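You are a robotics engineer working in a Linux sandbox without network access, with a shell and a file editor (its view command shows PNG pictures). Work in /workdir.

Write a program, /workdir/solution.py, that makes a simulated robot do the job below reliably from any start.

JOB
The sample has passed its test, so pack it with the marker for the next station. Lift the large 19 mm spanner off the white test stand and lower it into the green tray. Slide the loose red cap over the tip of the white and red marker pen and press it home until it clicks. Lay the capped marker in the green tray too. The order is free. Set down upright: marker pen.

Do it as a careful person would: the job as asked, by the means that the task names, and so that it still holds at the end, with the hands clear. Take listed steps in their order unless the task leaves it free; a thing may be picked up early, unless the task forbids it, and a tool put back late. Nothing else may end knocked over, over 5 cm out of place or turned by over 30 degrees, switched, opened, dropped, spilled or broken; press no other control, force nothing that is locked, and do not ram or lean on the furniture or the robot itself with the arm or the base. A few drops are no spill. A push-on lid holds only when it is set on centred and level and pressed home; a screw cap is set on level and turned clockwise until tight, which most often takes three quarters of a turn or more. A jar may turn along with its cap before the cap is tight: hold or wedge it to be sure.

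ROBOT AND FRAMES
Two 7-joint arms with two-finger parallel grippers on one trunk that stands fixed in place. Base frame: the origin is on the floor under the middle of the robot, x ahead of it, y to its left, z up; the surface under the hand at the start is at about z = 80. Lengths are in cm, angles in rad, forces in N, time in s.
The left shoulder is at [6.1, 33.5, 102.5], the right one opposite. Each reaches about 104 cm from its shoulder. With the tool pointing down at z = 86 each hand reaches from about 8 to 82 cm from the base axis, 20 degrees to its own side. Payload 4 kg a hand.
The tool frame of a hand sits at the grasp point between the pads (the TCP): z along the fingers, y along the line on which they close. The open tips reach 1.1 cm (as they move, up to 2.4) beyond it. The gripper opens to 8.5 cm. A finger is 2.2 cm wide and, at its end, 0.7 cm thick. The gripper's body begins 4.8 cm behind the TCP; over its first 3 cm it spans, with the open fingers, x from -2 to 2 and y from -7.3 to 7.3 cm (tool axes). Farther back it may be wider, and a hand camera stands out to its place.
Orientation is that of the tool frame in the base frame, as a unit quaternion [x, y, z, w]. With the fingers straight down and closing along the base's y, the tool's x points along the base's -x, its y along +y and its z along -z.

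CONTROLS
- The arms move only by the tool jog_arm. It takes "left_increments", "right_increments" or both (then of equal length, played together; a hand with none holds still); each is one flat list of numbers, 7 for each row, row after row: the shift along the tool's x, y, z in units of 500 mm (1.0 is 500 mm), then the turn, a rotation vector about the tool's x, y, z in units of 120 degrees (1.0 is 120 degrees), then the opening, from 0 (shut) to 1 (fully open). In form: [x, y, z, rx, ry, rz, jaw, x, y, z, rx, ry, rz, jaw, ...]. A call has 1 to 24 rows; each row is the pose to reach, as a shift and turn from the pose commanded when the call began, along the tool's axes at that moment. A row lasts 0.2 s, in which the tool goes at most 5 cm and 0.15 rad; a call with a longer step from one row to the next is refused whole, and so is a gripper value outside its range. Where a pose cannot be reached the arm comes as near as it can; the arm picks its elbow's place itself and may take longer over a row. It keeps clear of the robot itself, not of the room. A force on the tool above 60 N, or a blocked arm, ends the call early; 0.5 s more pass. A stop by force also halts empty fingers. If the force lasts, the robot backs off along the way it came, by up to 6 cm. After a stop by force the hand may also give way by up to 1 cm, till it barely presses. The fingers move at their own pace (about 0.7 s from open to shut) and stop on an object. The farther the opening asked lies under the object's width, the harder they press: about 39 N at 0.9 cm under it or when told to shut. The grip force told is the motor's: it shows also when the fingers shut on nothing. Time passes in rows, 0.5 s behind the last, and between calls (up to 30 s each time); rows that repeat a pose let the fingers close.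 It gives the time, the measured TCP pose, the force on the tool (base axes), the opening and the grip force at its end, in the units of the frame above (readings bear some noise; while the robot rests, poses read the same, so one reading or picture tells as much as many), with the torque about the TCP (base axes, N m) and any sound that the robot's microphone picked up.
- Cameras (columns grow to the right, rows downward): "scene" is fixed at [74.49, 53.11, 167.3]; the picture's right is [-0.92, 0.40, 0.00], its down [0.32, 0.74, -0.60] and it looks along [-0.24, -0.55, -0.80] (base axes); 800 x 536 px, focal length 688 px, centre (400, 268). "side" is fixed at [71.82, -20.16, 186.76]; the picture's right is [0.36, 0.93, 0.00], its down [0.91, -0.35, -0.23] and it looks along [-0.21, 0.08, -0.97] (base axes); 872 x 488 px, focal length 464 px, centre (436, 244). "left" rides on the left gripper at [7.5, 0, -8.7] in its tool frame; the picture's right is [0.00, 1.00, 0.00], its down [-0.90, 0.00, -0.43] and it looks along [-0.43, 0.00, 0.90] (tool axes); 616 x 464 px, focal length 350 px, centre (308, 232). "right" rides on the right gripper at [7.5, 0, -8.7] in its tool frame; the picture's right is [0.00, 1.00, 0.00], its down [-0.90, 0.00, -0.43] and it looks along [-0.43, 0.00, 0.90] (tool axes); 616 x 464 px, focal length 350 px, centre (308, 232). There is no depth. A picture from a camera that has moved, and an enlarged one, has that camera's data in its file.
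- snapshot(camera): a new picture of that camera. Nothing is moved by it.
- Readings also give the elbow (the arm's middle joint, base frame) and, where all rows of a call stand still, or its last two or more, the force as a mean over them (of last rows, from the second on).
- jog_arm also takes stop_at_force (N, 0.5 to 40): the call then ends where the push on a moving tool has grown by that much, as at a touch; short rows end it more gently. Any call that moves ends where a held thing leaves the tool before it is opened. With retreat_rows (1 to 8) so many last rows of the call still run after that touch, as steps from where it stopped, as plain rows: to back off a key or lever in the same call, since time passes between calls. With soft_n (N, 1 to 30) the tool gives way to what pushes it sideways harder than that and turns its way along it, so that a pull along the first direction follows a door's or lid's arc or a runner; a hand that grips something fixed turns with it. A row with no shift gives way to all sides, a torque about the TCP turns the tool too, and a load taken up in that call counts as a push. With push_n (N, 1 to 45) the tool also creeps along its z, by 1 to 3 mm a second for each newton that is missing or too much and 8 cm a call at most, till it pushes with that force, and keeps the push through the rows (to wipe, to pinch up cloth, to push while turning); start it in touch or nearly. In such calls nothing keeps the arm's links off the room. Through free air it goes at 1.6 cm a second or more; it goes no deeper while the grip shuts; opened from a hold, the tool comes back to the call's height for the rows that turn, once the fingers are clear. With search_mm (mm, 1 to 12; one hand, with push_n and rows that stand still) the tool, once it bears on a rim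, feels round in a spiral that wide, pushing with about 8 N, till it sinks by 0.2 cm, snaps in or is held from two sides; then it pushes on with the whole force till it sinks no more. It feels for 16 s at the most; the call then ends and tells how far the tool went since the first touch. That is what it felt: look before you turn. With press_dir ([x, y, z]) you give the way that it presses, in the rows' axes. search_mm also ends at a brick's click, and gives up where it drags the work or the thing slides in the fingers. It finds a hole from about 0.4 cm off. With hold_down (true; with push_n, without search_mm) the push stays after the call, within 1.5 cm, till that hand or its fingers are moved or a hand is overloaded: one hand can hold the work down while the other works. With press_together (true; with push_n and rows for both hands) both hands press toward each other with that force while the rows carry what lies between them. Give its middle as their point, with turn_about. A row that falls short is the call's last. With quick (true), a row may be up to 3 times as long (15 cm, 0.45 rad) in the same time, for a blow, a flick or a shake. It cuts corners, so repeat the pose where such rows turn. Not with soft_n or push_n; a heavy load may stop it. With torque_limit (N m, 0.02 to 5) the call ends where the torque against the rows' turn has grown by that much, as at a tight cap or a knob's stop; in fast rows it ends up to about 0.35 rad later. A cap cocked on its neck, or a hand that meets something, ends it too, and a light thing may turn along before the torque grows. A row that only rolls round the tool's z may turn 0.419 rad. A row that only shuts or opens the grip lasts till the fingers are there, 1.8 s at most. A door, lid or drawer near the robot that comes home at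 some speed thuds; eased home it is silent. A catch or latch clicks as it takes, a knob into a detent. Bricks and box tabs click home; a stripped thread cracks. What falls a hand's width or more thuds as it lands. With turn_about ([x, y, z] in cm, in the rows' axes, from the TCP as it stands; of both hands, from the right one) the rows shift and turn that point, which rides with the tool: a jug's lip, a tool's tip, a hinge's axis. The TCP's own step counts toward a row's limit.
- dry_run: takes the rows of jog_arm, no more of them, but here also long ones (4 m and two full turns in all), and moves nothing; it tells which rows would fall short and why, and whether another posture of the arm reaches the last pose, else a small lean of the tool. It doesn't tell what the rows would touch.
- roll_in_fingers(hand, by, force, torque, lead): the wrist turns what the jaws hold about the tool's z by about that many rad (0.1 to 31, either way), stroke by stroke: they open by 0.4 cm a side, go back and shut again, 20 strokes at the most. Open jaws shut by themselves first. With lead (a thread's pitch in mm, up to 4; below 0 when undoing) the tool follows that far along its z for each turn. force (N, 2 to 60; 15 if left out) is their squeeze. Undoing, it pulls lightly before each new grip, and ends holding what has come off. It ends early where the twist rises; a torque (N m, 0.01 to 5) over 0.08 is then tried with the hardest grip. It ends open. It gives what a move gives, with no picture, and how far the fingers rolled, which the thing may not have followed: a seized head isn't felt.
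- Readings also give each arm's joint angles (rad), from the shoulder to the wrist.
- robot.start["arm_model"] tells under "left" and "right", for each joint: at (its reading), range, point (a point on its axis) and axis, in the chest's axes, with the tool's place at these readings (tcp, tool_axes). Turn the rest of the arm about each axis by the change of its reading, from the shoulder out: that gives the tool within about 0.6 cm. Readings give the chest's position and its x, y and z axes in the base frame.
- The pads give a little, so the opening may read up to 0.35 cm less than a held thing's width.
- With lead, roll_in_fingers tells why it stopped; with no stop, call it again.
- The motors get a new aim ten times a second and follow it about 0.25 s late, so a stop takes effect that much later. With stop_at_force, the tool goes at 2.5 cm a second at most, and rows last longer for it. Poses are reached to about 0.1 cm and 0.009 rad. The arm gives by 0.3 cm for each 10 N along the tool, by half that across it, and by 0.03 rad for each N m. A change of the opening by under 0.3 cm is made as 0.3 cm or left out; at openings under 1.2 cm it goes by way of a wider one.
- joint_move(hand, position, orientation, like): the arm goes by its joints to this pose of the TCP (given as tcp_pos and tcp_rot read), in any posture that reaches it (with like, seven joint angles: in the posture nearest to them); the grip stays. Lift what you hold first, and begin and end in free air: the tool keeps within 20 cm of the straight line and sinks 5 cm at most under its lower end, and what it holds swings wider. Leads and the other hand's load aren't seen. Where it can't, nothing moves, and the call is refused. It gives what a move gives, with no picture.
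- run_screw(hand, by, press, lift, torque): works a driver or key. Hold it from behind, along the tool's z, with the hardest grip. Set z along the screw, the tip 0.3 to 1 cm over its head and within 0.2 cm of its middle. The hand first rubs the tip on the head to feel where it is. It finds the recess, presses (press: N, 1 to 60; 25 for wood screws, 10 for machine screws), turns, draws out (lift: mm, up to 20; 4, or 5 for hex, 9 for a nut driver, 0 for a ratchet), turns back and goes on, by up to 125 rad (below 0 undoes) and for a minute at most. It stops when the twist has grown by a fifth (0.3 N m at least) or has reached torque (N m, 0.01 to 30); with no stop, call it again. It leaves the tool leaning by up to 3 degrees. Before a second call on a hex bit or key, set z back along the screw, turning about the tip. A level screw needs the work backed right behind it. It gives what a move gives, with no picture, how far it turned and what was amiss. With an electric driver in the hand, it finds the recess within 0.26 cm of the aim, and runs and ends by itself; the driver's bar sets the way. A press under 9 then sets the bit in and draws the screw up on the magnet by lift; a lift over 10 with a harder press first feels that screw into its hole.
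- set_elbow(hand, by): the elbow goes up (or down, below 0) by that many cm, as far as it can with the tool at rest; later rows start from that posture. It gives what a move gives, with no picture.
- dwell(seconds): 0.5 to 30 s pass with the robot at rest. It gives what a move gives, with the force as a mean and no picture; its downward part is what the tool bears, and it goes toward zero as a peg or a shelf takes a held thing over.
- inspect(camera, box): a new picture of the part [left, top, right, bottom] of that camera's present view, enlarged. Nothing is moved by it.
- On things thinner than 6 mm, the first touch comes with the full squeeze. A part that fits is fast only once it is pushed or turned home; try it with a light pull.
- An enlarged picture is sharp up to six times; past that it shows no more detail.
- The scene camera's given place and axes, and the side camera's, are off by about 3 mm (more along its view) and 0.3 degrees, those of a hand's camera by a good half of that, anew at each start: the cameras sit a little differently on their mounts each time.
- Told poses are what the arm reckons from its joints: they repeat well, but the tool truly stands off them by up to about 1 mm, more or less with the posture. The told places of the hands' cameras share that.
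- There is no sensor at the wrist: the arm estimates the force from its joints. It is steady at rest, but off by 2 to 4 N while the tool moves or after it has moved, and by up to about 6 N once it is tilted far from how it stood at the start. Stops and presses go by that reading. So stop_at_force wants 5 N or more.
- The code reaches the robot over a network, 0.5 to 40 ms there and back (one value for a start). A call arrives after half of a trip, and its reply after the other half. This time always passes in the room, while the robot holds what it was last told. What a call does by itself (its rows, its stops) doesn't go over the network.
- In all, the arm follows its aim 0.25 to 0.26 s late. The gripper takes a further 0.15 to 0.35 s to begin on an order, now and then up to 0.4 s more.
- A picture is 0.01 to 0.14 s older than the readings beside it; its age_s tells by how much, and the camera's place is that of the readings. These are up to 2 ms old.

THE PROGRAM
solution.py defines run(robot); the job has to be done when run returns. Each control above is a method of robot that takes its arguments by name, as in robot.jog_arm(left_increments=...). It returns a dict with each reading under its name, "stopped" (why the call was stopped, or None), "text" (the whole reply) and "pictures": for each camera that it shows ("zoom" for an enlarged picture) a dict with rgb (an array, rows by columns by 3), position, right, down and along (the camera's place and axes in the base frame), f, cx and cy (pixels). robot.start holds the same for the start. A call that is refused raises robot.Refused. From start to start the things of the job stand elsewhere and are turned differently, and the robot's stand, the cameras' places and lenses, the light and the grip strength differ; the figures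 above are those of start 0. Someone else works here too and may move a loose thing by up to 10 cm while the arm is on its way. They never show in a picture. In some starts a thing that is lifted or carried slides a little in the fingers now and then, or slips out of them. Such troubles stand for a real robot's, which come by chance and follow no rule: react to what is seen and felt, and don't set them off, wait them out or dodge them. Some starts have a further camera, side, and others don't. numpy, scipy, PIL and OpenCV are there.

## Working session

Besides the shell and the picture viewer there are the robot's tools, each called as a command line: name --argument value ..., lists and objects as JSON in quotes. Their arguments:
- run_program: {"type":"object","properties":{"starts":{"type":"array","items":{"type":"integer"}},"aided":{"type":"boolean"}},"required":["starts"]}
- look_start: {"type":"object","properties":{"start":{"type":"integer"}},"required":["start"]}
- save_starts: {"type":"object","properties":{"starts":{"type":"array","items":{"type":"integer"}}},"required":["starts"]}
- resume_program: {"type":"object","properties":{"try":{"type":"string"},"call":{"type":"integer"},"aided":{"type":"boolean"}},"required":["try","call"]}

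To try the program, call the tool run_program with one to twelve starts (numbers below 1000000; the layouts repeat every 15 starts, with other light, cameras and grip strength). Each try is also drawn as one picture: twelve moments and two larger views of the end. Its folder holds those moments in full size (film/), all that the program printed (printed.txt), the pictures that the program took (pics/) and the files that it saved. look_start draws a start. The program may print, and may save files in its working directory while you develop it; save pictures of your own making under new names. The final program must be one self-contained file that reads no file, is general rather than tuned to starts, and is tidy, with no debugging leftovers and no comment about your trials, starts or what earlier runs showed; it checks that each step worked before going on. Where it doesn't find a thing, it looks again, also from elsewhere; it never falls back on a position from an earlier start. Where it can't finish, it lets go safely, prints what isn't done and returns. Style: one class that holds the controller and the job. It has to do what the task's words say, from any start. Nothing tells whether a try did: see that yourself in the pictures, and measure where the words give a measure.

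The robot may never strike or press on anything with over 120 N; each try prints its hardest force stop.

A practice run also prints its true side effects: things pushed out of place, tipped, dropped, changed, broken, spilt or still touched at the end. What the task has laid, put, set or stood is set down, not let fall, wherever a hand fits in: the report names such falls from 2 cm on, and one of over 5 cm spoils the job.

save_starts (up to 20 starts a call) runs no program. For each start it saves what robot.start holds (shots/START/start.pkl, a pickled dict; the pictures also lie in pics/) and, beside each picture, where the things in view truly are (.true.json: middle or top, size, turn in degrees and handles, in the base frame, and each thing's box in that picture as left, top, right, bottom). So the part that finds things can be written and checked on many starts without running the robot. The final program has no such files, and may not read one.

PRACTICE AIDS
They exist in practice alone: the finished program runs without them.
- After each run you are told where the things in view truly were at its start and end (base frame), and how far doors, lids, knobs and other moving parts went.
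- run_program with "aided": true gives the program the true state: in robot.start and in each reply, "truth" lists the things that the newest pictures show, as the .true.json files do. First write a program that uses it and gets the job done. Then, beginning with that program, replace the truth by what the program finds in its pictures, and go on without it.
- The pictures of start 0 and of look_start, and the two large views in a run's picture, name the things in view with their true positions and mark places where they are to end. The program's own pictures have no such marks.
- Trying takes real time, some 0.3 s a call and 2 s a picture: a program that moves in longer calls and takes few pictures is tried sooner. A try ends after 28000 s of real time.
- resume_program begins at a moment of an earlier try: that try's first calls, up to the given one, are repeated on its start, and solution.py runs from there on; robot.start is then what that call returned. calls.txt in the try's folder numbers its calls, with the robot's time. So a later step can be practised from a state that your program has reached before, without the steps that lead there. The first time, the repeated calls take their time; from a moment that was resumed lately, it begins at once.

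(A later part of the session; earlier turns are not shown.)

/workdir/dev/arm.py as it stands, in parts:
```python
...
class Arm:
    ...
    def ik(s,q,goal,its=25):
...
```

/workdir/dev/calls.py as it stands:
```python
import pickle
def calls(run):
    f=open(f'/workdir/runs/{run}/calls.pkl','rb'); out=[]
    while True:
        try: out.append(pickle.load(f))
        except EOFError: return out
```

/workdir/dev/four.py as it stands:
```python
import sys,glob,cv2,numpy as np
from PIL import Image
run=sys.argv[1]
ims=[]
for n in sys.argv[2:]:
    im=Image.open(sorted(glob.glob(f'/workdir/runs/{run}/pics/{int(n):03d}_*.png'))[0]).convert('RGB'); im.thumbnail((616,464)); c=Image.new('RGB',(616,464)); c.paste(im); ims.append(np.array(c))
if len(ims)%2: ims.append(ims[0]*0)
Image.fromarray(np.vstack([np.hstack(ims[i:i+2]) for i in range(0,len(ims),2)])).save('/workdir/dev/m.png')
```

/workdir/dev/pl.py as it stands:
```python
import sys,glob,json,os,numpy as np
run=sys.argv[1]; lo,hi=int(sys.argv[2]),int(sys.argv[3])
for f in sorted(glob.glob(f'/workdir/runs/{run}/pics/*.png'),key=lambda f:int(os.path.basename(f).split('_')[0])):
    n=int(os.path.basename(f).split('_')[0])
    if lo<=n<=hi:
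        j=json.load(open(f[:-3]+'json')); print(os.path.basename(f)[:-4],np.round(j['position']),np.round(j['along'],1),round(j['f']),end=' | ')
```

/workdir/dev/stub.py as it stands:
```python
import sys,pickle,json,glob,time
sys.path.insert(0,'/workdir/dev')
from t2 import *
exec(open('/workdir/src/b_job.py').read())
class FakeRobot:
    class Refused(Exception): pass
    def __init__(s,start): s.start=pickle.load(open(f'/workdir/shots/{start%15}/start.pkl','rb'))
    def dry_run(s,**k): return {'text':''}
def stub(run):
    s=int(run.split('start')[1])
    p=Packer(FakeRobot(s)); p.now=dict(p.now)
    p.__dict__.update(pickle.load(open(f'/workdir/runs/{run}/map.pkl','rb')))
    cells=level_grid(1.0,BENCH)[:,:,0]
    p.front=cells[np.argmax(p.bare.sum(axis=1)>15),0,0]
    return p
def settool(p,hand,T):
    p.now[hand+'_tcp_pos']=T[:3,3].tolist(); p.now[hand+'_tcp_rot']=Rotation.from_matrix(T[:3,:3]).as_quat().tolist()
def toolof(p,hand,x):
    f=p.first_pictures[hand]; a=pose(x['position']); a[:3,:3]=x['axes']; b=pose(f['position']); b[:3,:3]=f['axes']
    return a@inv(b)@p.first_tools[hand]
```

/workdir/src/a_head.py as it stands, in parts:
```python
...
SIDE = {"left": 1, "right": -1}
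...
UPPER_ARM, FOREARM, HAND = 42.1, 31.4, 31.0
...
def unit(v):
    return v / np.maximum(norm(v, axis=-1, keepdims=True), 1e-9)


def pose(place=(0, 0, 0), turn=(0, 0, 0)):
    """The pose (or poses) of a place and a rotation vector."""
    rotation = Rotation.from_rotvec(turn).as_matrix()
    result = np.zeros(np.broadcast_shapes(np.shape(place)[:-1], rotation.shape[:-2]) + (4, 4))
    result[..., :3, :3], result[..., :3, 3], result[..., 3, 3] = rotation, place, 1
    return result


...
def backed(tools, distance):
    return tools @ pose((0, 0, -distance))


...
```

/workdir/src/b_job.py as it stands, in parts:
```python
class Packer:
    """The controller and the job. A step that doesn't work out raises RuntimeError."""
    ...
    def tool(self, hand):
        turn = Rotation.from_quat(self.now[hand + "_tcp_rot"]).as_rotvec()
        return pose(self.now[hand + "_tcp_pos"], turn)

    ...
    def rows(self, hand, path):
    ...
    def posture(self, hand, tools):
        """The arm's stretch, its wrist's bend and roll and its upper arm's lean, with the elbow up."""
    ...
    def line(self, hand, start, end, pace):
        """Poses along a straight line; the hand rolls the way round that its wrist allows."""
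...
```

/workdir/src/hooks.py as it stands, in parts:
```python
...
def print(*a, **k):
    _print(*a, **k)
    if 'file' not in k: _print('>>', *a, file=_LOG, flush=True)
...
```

```bash
cd /workdir; cut -c1-180 runs/018_start15/log.txt | head -42; echo ....; grep -v ' dry ' runs/018_start22/log.txt | grep -B4 -A2 REFUSED | cut -c1-200
```

```text
   #8 dry right hand would fall short: (row 7: joint 6, 7 at its end (1 is at the shoulder); short by 0.4 cm and 0.035 rad; another posture 
   #9 dry right hand would fall short: (row 8: joint 6, 7 at its end (1 is at the shoulder); short by 1.3 cm and 0.122 rad; another posture 
   #10 dry right hand would fall short: (row 7: joint 6, 7 at its end (1 is at the shoulder); short by 0.6 cm and 0.052 rad; another posture 
   #11 dry right hand would fall short: (row 8: joint 6, 7 at its end (1 is at the shoulder); short by 0.5 cm and 0.052 rad; another posture 
   #12 dry right hand would fall short: (row 7: joint 6, 7 at its end (1 is at the shoulder); short by 0.4 cm and 0.035 rad; another posture 
   #13 dry right hand would fall short: (row 8: joint 6, 7 at its end (1 is at the shoulder); short by 1.3 cm and 0.122 rad; another posture 
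   #14 dry right hand would fall short: (row 7: joint 6, 7 at its end (1 is at the shoulder); short by 0.6 cm and 0.052 rad; another posture 
   #15 dry right hand would fall short: (row 8: joint 6, 7 at its end (1 is at the shoulder); short by 0.5 cm and 0.052 rad; another posture 
>> Setback: the right hand has no free way.
#20 17s search tray (56.32 21.60 80.00 h7.8 e0.0) [0.33, 0.34, 0.33, 0.34] n6 true ([56.3, 21.8, 83.0], 8.0, 0, 20) cpu 1.7
#20 17s search cap (56.00 -17.31 82.20 h0.0 e90.0) [0.53, 0.18, 0.18, 0.26] n6 true ([55.9, -17.0, 82.2], -90.0, 0, 20) cpu 1.5
#20 17s search marker (61.93 -7.35 80.90 h-0.3 e0.0) [0.29, 0.19, 0.12, 0.14] n6 true ([61.9, -6.9, 80.9], -90.0, 90, 20) cpu 4.9
#20 17s search spanner (78.32 -28.05 85.65 h-81.7 e0.0) [0.25, 0.15, 0.12, 0.11] n6 true ([78.2, -27.9, 85.6], -82.0, 0, 20) cpu 11.1
#22 17s survey pad [ 78.43360615 -28.83770277  85.15      ] cpu 20.8
layout 0 /workdir/runs/018_start15
#25 42s search cap (56.08 -16.96 82.20 h0.0 e90.0) [0.51] n1 true ([55.9, -17.0, 82.2], -90.0, 0, 25) cpu 0.1
#27 44s search cap (56.09 -17.03 82.20 h0.0 e90.0) [0.54] n1 true ([55.9, -17.0, 82.2], -90.0, 0, 27) cpu 0.1
#27 44s close_in left cap tool (56.19 -16.66 84.13 h75.0 e-20.0) z [-0.09 -0.33 -0.94] in thing [ 1.93  0.36 -0.1 ] crowd 0.00 cpu 0.2
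   #29 jog left ['stop_at_force'] [56.15, -16.65, 84.05] F [-0.8, 1.0, -0.4] w 4.05 
#32 51s pick left cap True grip (0.24 0.00 2.01 h-180.0 e-70.4) w 2.04 cpu 0.4
#38 61s search marker (61.93 -6.77 80.90 h-0.0 e0.0) [0.41] n1 true ([61.9, -6.9, 80.9], -90.0, 90, 38) cpu 0.2
#40 63s search marker (61.90 -6.78 80.90 h-0.0 e0.0) [0.35] n1 true ([61.9, -6.9, 80.9], -90.0, 90, 40) cpu 0.2
#40 63s close_in right marker tool (61.76 -6.78 82.53 h-0.0 e5.0) z [ 0.09 -0.   -1.  ] in thing [-0.14  0.    1.63] crowd 0.04 cpu 0.5
   #42 jog right ['stop_at_force'] [61.72, -6.75, 82.55] F [0.9, 0.8, 0.6] w 4.01 
>> Setback: the right hand didn't get hold of the marker.
#50 74s search marker NOT SEEN [0.12, 0.06, 0.11, 0.08] n2 true ([70.6, -5.8, 80.9], -90.0, 90, 50) cpu 1.3
#56 79s search marker (51.05 15.47 81.30 h-171.1 e0.0) [0.06, 0.08, 0.12, 0.21] n2 true ([70.6, -5.8, 80.9], -90.0, 90, 56) cpu 1.3
#62 93s search marker (70.60 -5.83 80.90 h0.4 e0.0) [0.29, 0.2, 0.06, 0.14] n1 true ([70.6, -5.8, 80.9], -90.0, 90, 62) cpu 0.9
#62 93s close_in right marker None cpu 0.9
#67 102s search marker NOT SEEN [0.13, 0.13, 0.13, 0.1] n1 true ([70.6, -5.8, 80.9], -90.0, 90, 67) cpu 0.8
#67 102s close_in right marker None cpu 0.8
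#71 106s search marker NOT SEEN [0.11, 0.11, 0.08, 0.12] n1 true ([70.6, -5.8, 80.9], -90.0, 90, 71) cpu 0.7
#77 111s search marker NOT SEEN [0.12, 0.1, 0.05, 0.08] n2 true ([70.6, -5.8, 80.9], -90.0, 90, 77) cpu 1.1
#89 124s search marker (56.12 45.67 80.90 h96.3 e0.0) [0.12, 0.12, 0.15, 0.14] n4 true ([70.6, -5.8, 80.9], -90.0, 90, 89) cpu 2.5
#95 139s search marker NOT SEEN [0.02, 0.0, 0.03, 0.02] n1 true ([70.6, -5.8, 80.9], -90.0, 90, 95) cpu 0.7
#95 139s close_in right marker None cpu 0.7
#100 143s search marker NOT SEEN [0.05, 0.03] n2 true ([70.6, -5.8, 80.9], -90.0, 90, 100) cpu 0.4
#106 150s search marker NOT SEEN [0.12, 0.05, 0.1, 0.1] n2 true ([70.6, -5.8, 80.9], -90.0, 90, 106) cpu 1.2
#118 163s search marker NOT SEEN [0.12, 0.1, 0.03, 0.03] n4 true ([70.6, -5.8, 80.9], -90.0, 90, 118) cpu 2.5
>> Setback: the marker is nowhere to be seen.
#123 172s search marker NOT SEEN [0.04, 0.03] n2 true ([70.6, -5.8, 80.9], -90.0, 90, 123) cpu 0.3
#129 180s search marker NOT SEEN [0.12, 0.05, 0.05, 0.1] n2 true ([70.6, -5.8, 80.9], -90.0, 90, 129) cpu 1.2
....
   #52 jog left ['push_n', 'press_dir'] [54.86, 2.39, 87.75] F [-4.0, 13.1, 5.5] w 1.95 heard: snap
#55 99s look_in_hand left True grip (1.60 0.00 6.84 h-180.0 e-74.0) at (56.28 -4.61 85.14 h106.0 e19.9) [0.29, 0.29, 0.31] true ([56.3, -4.8, 85.2], 6.0, 70, 55) cpu 0.4
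#57 103s cap_marker  cpu 4.7
   INJECT drop pen (55.24 29.90 93.38 h99.5 e68.4)
   REFUSED jog_arm row 1 steps farther than a row can; nothing moved
>> Setback: row 1 steps farther than a row can; nothing moved.
#68 119s look_in_hand left True grip (1.60 0.00 8.17 h-180.0 e-74.9) at (54.80 45.85 93.51 h2.8 e88.7) [0.22, 0.34, 0.34] true ([54.7, 45.9, 93.4], 5.0, 2, 68) cpu 0.6
```

```bash
cd /workdir; for s in 17 19 21 24; do echo $s; grep -v ' dry \|stop_at_force\|close_in' runs/018_start$s/log.txt | grep -A5 'INJECT\|slipped' | grep -v '^>>\|^--' | cut -c1-150; done
```

```text
17
   INJECT drop spanner (56.17 -5.36 90.18 h-20.9 e-0.8)
#96 165s search spanner (55.97 -4.03 80.50 h-27.5 e0.0) [0.32, 0.15, 0.14, 0.15] n2 true ([56.0, -3.8, 80.5], -28.0, 0, 96) cpu 2.8
#101 176s search spanner (55.60 -3.86 80.50 h-27.9 e0.0) [0.11, 0.17, 0.11, 0.04] n1 true ([56.0, -3.8, 80.5], -28.0, 0, 101) cpu 2.5
#103 180s search spanner (55.85 -3.97 80.50 h-27.3 e0.0) [0.22] n1 true ([56.0, -3.8, 80.5], -28.0, 0, 103) cpu 0.2
#108 187s pick left spanner True grip (0.05 0.00 2.03 h0.0 e-0.1) w 1.56 cpu 3.1
#114 197s look_in_hand left True grip (0.34 0.00 1.78 h-0.0 e-0.9) at (56.13 21.85 89.69 h-42.2 e0.8) [0.26, 0.26, 0.26] true ([55.9, 22.1, 89.4], -42
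19
   INJECT drop pen (59.47 34.65 94.73 h91.7 e89.9)
   #61 jog left [] [59.77, 34.37, 101.84] F [0.5, -1.0, -1.6] w 3.85 heard: thud
#65 113s search pen (59.52 32.75 85.93 h59.8 e6.4) [0.19, 0.27, 0.19, 0.14] n1 true ([59.4, 33.2, 83.9], 16.0, 62, 65) cpu 0.6
#68 117s search pen NOT SEEN [0.06, 0.13, 0.06, 0.17] n1 true ([59.4, 33.2, 83.9], 16.0, 62, 68) cpu 1.0
#72 123s search pen (59.43 32.80 85.58 h58.6 e6.7) [0.18, 0.27, 0.18, 0.16] n1 true ([59.4, 33.2, 83.9], 16.0, 62, 72) cpu 0.7
#75 128s search pen NOT SEEN [0.07, 0.15, 0.17, 0.17] n1 true ([59.4, 33.2, 83.9], 16.0, 62, 75) cpu 0.8
#79 132s search pen (59.40 32.83 85.53 h58.5 e7.2) [0.18, 0.27, 0.18, 0.13] n1 true ([59.4, 33.2, 83.9], 16.0, 62, 79) cpu 0.7
21
   INJECT drop spanner (62.14 5.24 91.02 h-37.0 e0.0)
#120 199s search spanner (62.17 4.65 82.56 h-38.7 e7.0) [0.21, 0.17, 0.21, 0.13] n2 true ([62.2, 5.0, 84.6], -37.0, 17, 120) cpu 2.5
#123 204s search spanner (62.17 4.83 84.49 h-38.0 e14.4) [0.31] n1 true ([62.2, 5.0, 84.6], -37.0, 17, 123) cpu 0.2
#127 207s search spanner (62.17 4.94 85.54 h-37.4 e18.2) [0.32] n1 true ([62.2, 5.0, 84.6], -37.0, 17, 127) cpu 0.2
#129 209s search spanner (62.15 4.95 85.11 h-37.8 e16.6) [0.3] n1 true ([62.2, 5.0, 84.6], -37.0, 17, 129) cpu 0.1
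#134 216s pick left spanner True grip (-0.00 0.00 0.42 h-0.0 e-0.1) w 1.52 cpu 1.1
24
   INJECT drop marker (55.93 -3.65 85.41 h82.0 e17.9)
#47 87s search marker (61.97 -5.72 80.90 h78.3 e0.0) [0.33, 0.19, 0.33, 0.07] n2 true ([62.0, -5.8, 80.9], -12.0, 90, 47) cpu 1.4
#50 92s search marker (62.10 -5.78 80.90 h78.1 e0.0) [0.4] n1 true ([62.0, -5.8, 80.9], -12.0, 90, 50) cpu 0.2
#52 94s search marker NOT SEEN [0.06] n1 true ([63.0, -0.7, 80.9], -12.0, 90, 52) cpu 0.2
#57 99s search marker (63.36 1.85 80.90 h78.3 e0.0) [0.33, 0.33, 0.04, 0.18] n2 true ([63.4, 1.8, 80.9], -12.0, 90, 57) cpu 1.4
#62 105s search marker (63.48 1.87 80.90 h78.2 e0.0) [0.41] n1 true ([63.4, 1.8, 80.9], -12.0, 90, 62) cpu 0.2
#149 236s search spanner (51.78 -9.06 80.50 h-88.6 e0.0) [0.24, 0.24, 0.24, 0.07] n1 true ([51.9, -9.1, 80.5], -89.0, 0, 149) cpu 1.8
#154 246s search spanner (51.69 -9.05 80.50 h-88.9 e0.0) [0.32] n1 true ([51.9, -9.1, 80.5], -89.0, 0, 154) cpu 0.1
#156 248s search spanner (51.66 -9.18 80.50 h-88.7 e0.0) [0.25] n1 true ([51.9, -9.1, 80.5], -89.0, 0, 156) cpu 0.2
#161 256s pick left spanner True grip (0.06 0.00 1.97 h-0.0 e0.1) w 1.57 cpu 0.8
   #164 jog left [] [57.15, 35.01, 92.94] F [0.5, -0.8, 1.6] w 0.0 heard: thud | stopped in row 12 (left hand): the held thing left the tool
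#167 267s search spanner (57.15 34.90 80.90 h-5.8 e0.0) [0.36, 0.36, 0.36, 0.36] n1 true ([57.2, 35.1, 80.9], -6.0, 0, 167) cpu 1.8
#170 271s search spanner (57.12 34.85 80.90 h-5.5 e0.0) [0.37] n1 true ([57.2, 35.1, 80.9], -6.0, 0, 170) cpu 0.2
#172 273s search spanner (57.11 34.88 80.90 h-5.8 e0.0) [0.3] n1 true ([57.2, 35.1, 80.9], -6.0, 0, 172) cpu 0.2
#177 280s pick left spanner True grip (-0.04 0.00 1.98 h-0.0 e0.2) w 1.57 cpu 0.7
#183 287s look_in_hand left True grip (0.06 0.00 1.53 h-0.0 e-0.4) at (57.41 35.78 89.81 h6.1 e0.5) [0.31, 0.31, 0.31] true ([57.4, 35.8, 89.3], 6.0, 
```

```bash
cd /workdir/dev; python3 pl.py 018_start15 50 85; echo; python3 pl.py 018_start19 72 125; grep -v ' dry \|stop_at_force\|close_in' ../runs/018_start19/log.txt | sed -n '/^#79/,/put left/p' | cut -c1-150 | tail -14
```

```text
057_left [60. 25. 92.] [-0.2 -0.7 -0.7] 350 | 058_zoom [ 68. -10. 119.] [-0.2  0.1 -1. ] 441 | 061_right [ 63. -12. 122.] [ 0.1 -0.  -1. ] 350 | 065_right [ 60. -41. 120.] [ 0.   0.2 -1. ] 350 | 073_right [ 39.  16. 102.] [ 0.6 -0.  -0.8] 350 | 079_right [ 68.  -6. 105.] [-0.1 -0.  -1. ] 350 | 084_zoom [ 67.  -0. 119.] [ 0.1 -0.1 -1. ] 441 | 
078_zoom [ 66.  35. 119.] [-0.2 -0.  -1. ] 441 | 081_left [ 68.  47. 102.] [-0.4 -0.7 -0.7] 350 | 086_zoom [ 65.  36. 119.] [-0.2 -0.1 -1. ] 440 | 090_left [ 68.  47. 102.] [-0.4 -0.6 -0.7] 350 | 094_zoom [ 65.  36. 119.] [-0.1 -0.1 -1. ] 440 | 098_left [ 67.  45. 104.] [-0.4 -0.6 -0.7] 350 | 102_zoom [ 66.  33. 120.] [-0.2 -0.  -1. ] 441 | 106_left [ 66.  49. 102.] [-0.3 -0.7 -0.6] 350 | 110_zoom [ 65.  36. 119.] [-0.2 -0.1 -1. ] 441 | 114_left [ 68.  47. 102.] [-0.4 -0.6 -0.7] 350 | 118_zoom [ 65.  36. 119.] [-0.2 -0.1 -1. ] 440 | #79 132s search pen (59.40 32.83 85.53 h58.5 e7.2) [0.18, 0.27, 0.18, 0.13] n1 true ([59.4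, 33.2, 83.9], 16.0, 62, 79) cpu 0.7
#82 137s search pen NOT SEEN [0.09, 0.12, 0.13, 0.16] n1 true ([59.4, 33.2, 83.9], 16.0, 62, 82) cpu 0.9
#86 142s search pen (59.56 32.66 86.21 h60.6 e4.2) [0.21, 0.27, 0.21, 0.16] n1 true ([59.4, 33.2, 83.9], 16.0, 62, 86) cpu 0.7
#89 146s search pen NOT SEEN [0.06, 0.13, 0.06, 0.16] n1 true ([59.4, 33.2, 83.9], 16.0, 62, 89) cpu 0.9
#93 151s search pen (59.44 32.81 85.64 h58.8 e6.6) [0.18, 0.27, 0.17, 0.16] n1 true ([59.4, 33.2, 83.9], 16.0, 62, 93) cpu 0.7
#96 156s search pen NOT SEEN [0.05, 0.15, 0.17, 0.17] n1 true ([59.4, 33.2, 83.9], 16.0, 62, 96) cpu 0.7
#100 161s search pen (59.41 32.81 85.72 h58.6 e6.5) [0.18, 0.27, 0.18, 0.14] n1 true ([59.4, 33.2, 83.9], 16.0, 62, 100) cpu 0.8
#108 175s pick left pen True grip (-0.87 0.00 0.92 h-0.0 e-29.9) w 1.81 cpu 11.9
#114 184s look_in_hand left True grip (1.02 0.00 1.70 h-0.0 e-54.3) at (59.35 36.27 95.99 h-89.7 e65.4) [0.09, 0.13, 0.2] true ([59.3, 36.5, 94.9], 65
#114 184s search tray (53.42 25.28 80.00 h90.5 e0.0) [0.25] n2 true ([53.2, 24.9, 83.0], 90.0, 0, 114) cpu 0.3
#122 196s search pen (59.33 34.77 86.30 h60.5 e90.0) [0.38] n2 true ([59.3, 34.6, 86.3], 37.0, 0, 122) cpu 0.2
#122 196s put left tray=True True spanner(78.22 -22.90 85.65 h-81.6 e0.0) tray(53.42 25.28 80.00 h90.5 e0.0) pen(59.33 34.77 86.30 h60.5 e90.0) cpu 1.
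```

```bash
cd /workdir/dev; python3 four.py 018_start15 58 61 79 84; cp m.png m2.png; python3 four.py 018_start19 78 81
```

```text
(no output)
```

View /workdir/dev/m2.png

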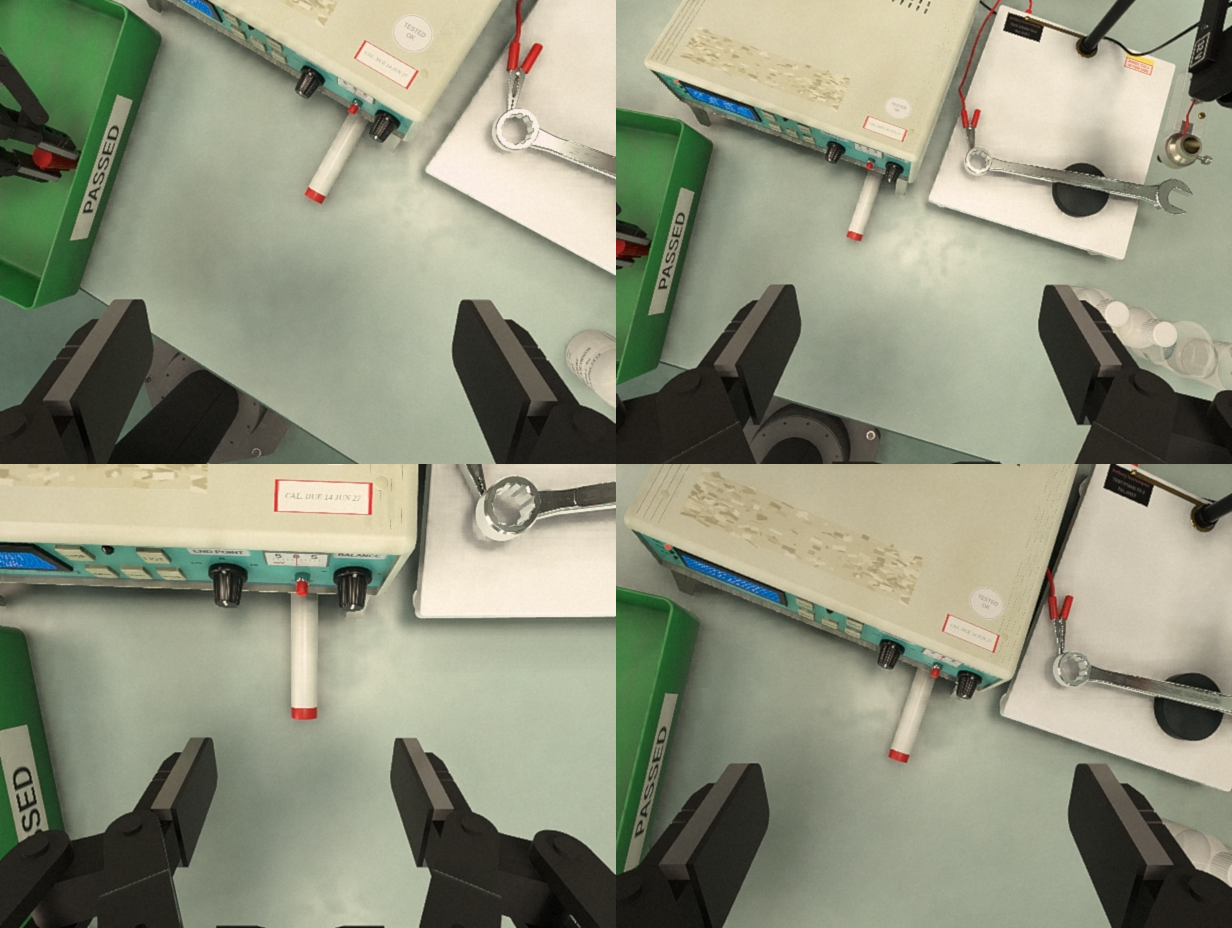

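View /workdir/dev/m.png

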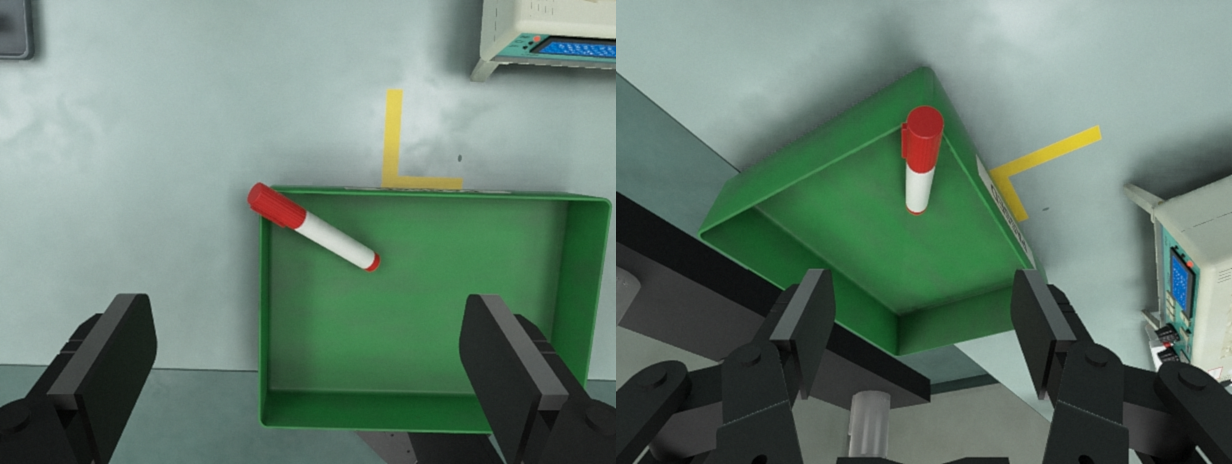

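```bash
cd /workdir/dev; cat > t5.py <<'E'
from stub import *
from arm import Arm
from calls import calls
np.set_printoptions(linewidth=200,suppress=True)
C=calls('018_start15'); r=[c for c in C if c[0]<8 and c[1]=='jog_arm'][-1][3]
p=Packer(FakeRobot(0)); hand='right'; p.now=dict(p.now); p.now.update(r)
print(r['right_tcp_pos'],r['right_tcp_rot'],r['right_joint angles'],r['right_elbow'])
a=Arm(p.robot.start,hand)
kw=[c for c in C if c[0]==8][0][2]; rows=np.reshape(kw['right_increments'],(-1,7))
path=p.tool(hand)@pose(rows[:,:3]*50,rows[:,3:6]*np.radians(120))
q=np.array(r['right_joint angles'])
for T in path[:12]:
    q,d,e=a.ik(q,T); print(np.round(T[:3,3]),np.round(T[:3,2],2),np.round(q,2),'%.2f'%e,np.round(p.posture(hand,T),2))
print(np.round(path[-1],2))
E
python3 t5.py
```

```text
[53.28, -36.17, 103.67] [-0.001, 1.0, 0.0, -0.001] [0.59, 0.578, 1.148, 1.4, -0.522, 1.492, -2.606] [26.0, -20.69, 137.4]
[ 53. -36. 106.] [-0. -0. -1.] [ 0.58  0.57  1.15  1.35 -0.51  1.55 -2.62] 0.00 [58.71  1.43  3.08  0.4 ]
[ 54. -35. 106.] [ 0.02  0.   -1.  ] [ 0.62  0.57  1.19  1.36 -0.54  1.54 -2.74] 0.00 [58.5   1.41  3.07  0.39]
[ 54. -34. 106.] [ 0.04  0.01 -1.  ] [ 0.66  0.57  1.22  1.37 -0.56  1.53 -2.86] 0.00 [58.31  1.39  2.93  0.38]
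[ 54. -33. 106.] [ 0.07  0.01 -1.  ] [ 0.69  0.57  1.26  1.38 -0.59  1.52 -2.98] 0.00 [58.11  1.36  2.8   0.37]
[ 55. -31. 107.] [ 0.11  0.02 -0.99] [ 0.79  0.83  1.74  1.39 -0.95  1.75 -2.99] 0.00 [57.74  1.32  2.53  0.35]
[ 55. -30. 107.] [ 0.13  0.03 -0.99] [ 0.76  1.    1.99  1.4  -1.15  1.94 -3.01] 0.00 [57.55  1.3   2.4   0.34]
[ 56. -29. 107.] [ 0.16  0.03 -0.99] [ 0.75  1.09  2.14  1.48 -1.26  2.04 -3.01] 0.04 [57.38  1.27  2.26  0.34]
[ 56. -29. 107.] [ 0.18  0.04 -0.98] [ 0.77  1.12  2.19  1.57 -1.29  2.04 -3.01] 0.10 [57.21  1.25  2.12  0.33]
[ 56. -28. 108.] [ 0.2   0.04 -0.98] [ 0.78  1.13  2.22  1.67 -1.31  2.04 -3.01] 0.17 [57.04  1.23  1.99  0.32]
[ 57. -27. 108.] [ 0.22  0.05 -0.97] [ 0.79  1.14  2.25  1.76 -1.33  2.04 -3.01] 0.23 [56.88  1.2   1.85  0.32]
[ 57. -26. 108.] [ 0.24  0.05 -0.97] [ 0.79  1.14  2.26  1.84 -1.34  2.04 -3.01] 0.29 [56.73  1.18  1.71  0.31]
[ 58. -24. 108.] [ 0.29  0.06 -0.96] [ 0.79  1.12  2.27  2.02 -1.37  2.04 -3.01] 0.40 [56.44  1.13  1.44  0.3 ]
[[  0.8    0.3    0.51  61.5 ]
 [  0.28  -0.95   0.11 -13.23]
 [  0.52   0.06  -0.85 110.75]
 [  0.     0.     0.     1.  ]]
```

```bash
cd /workdir/dev; grep -c ' dry ' ../runs/018*/log.txt; grep -h ' dry ' ../runs/018_start{17,19,21,22,24}/log.txt | cut -c1-140 | head; python3 - <<'E'
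from stub import *
from calls import calls
np.set_printoptions(linewidth=200,suppress=True)
p=Packer(FakeRobot(0)); p.now=dict(p.now)
for hand in SIDE:
    D=[]
    for run in ('018_start15','018_start19','018_start24','018_start21','017_start20','017_start16'):
        for c in calls(run):
            if c[1]=='jog_arm' and hand+'_increments' in c[2]:
                p.now.update(c[3]); T=p.tool(hand)
                arm = backed(T, HAND)[:3, 3] - p.shoulder[hand]; st=norm(arm); line=unit(arm)
                co=np.clip((FOREARM**2+st**2-UPPER_ARM**2)/(2*FOREARM*st),-1,1); fa=line*co-unit(Z-line*line[2])*np.sqrt(1-co**2)
                x,y,z=T[:3,:3].T@fa; D.append([np.arctan2(y,x),*c[3][hand+'_joint angles']])
    D=np.array(D); w=lambda a:abs((a+np.pi)%(2*np.pi)-np.pi)
    print(hand,'q7+roll',np.percentile(w(D[:,7]+D[:,0]),[50,90,100]).round(2),'q7-roll',np.percentile(w(D[:,7]-D[:,0]),[50,90,100]).round(2)); print(D[:,1:].min(0),D[:,1:].max(0))
E
```

```text
../runs/018_start15/log.txt:8
../runs/018_start17/log.txt:0
../runs/018_start19/log.txt:0
../runs/018_start21/log.txt:0
../runs/018_start22/log.txt:2
../runs/018_start24/log.txt:0
   #80 dry left hand would fall short: (row 1: joint 6 at its end (1 is at the shoulder); short by 0.9 cm and 0.0 rad; another posture of th
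   #81 dry left hand would fall short: (row 1: joint 6 at its end (1 is at the shoulder); short by 0.9 cm and 0.0 rad; another posture of th
left q7+roll [0.14 0.36 2.76] q7-roll [1.59 2.59 3.1 ]
[-0.934  0.195 -0.857  0.469 -1.203 -0.639 -2.164] [1.665 1.335 1.429 2.169 0.771 1.951 1.684]
right q7+roll [0.95 2.66 3.13] q7-roll [0.2  0.42 1.53]
[-1.087 -0.028 -1.381  0.415 -1.614 -0.187 -1.955] [1.094 1.316 0.846 2.023 1.107 1.644 2.309]
```

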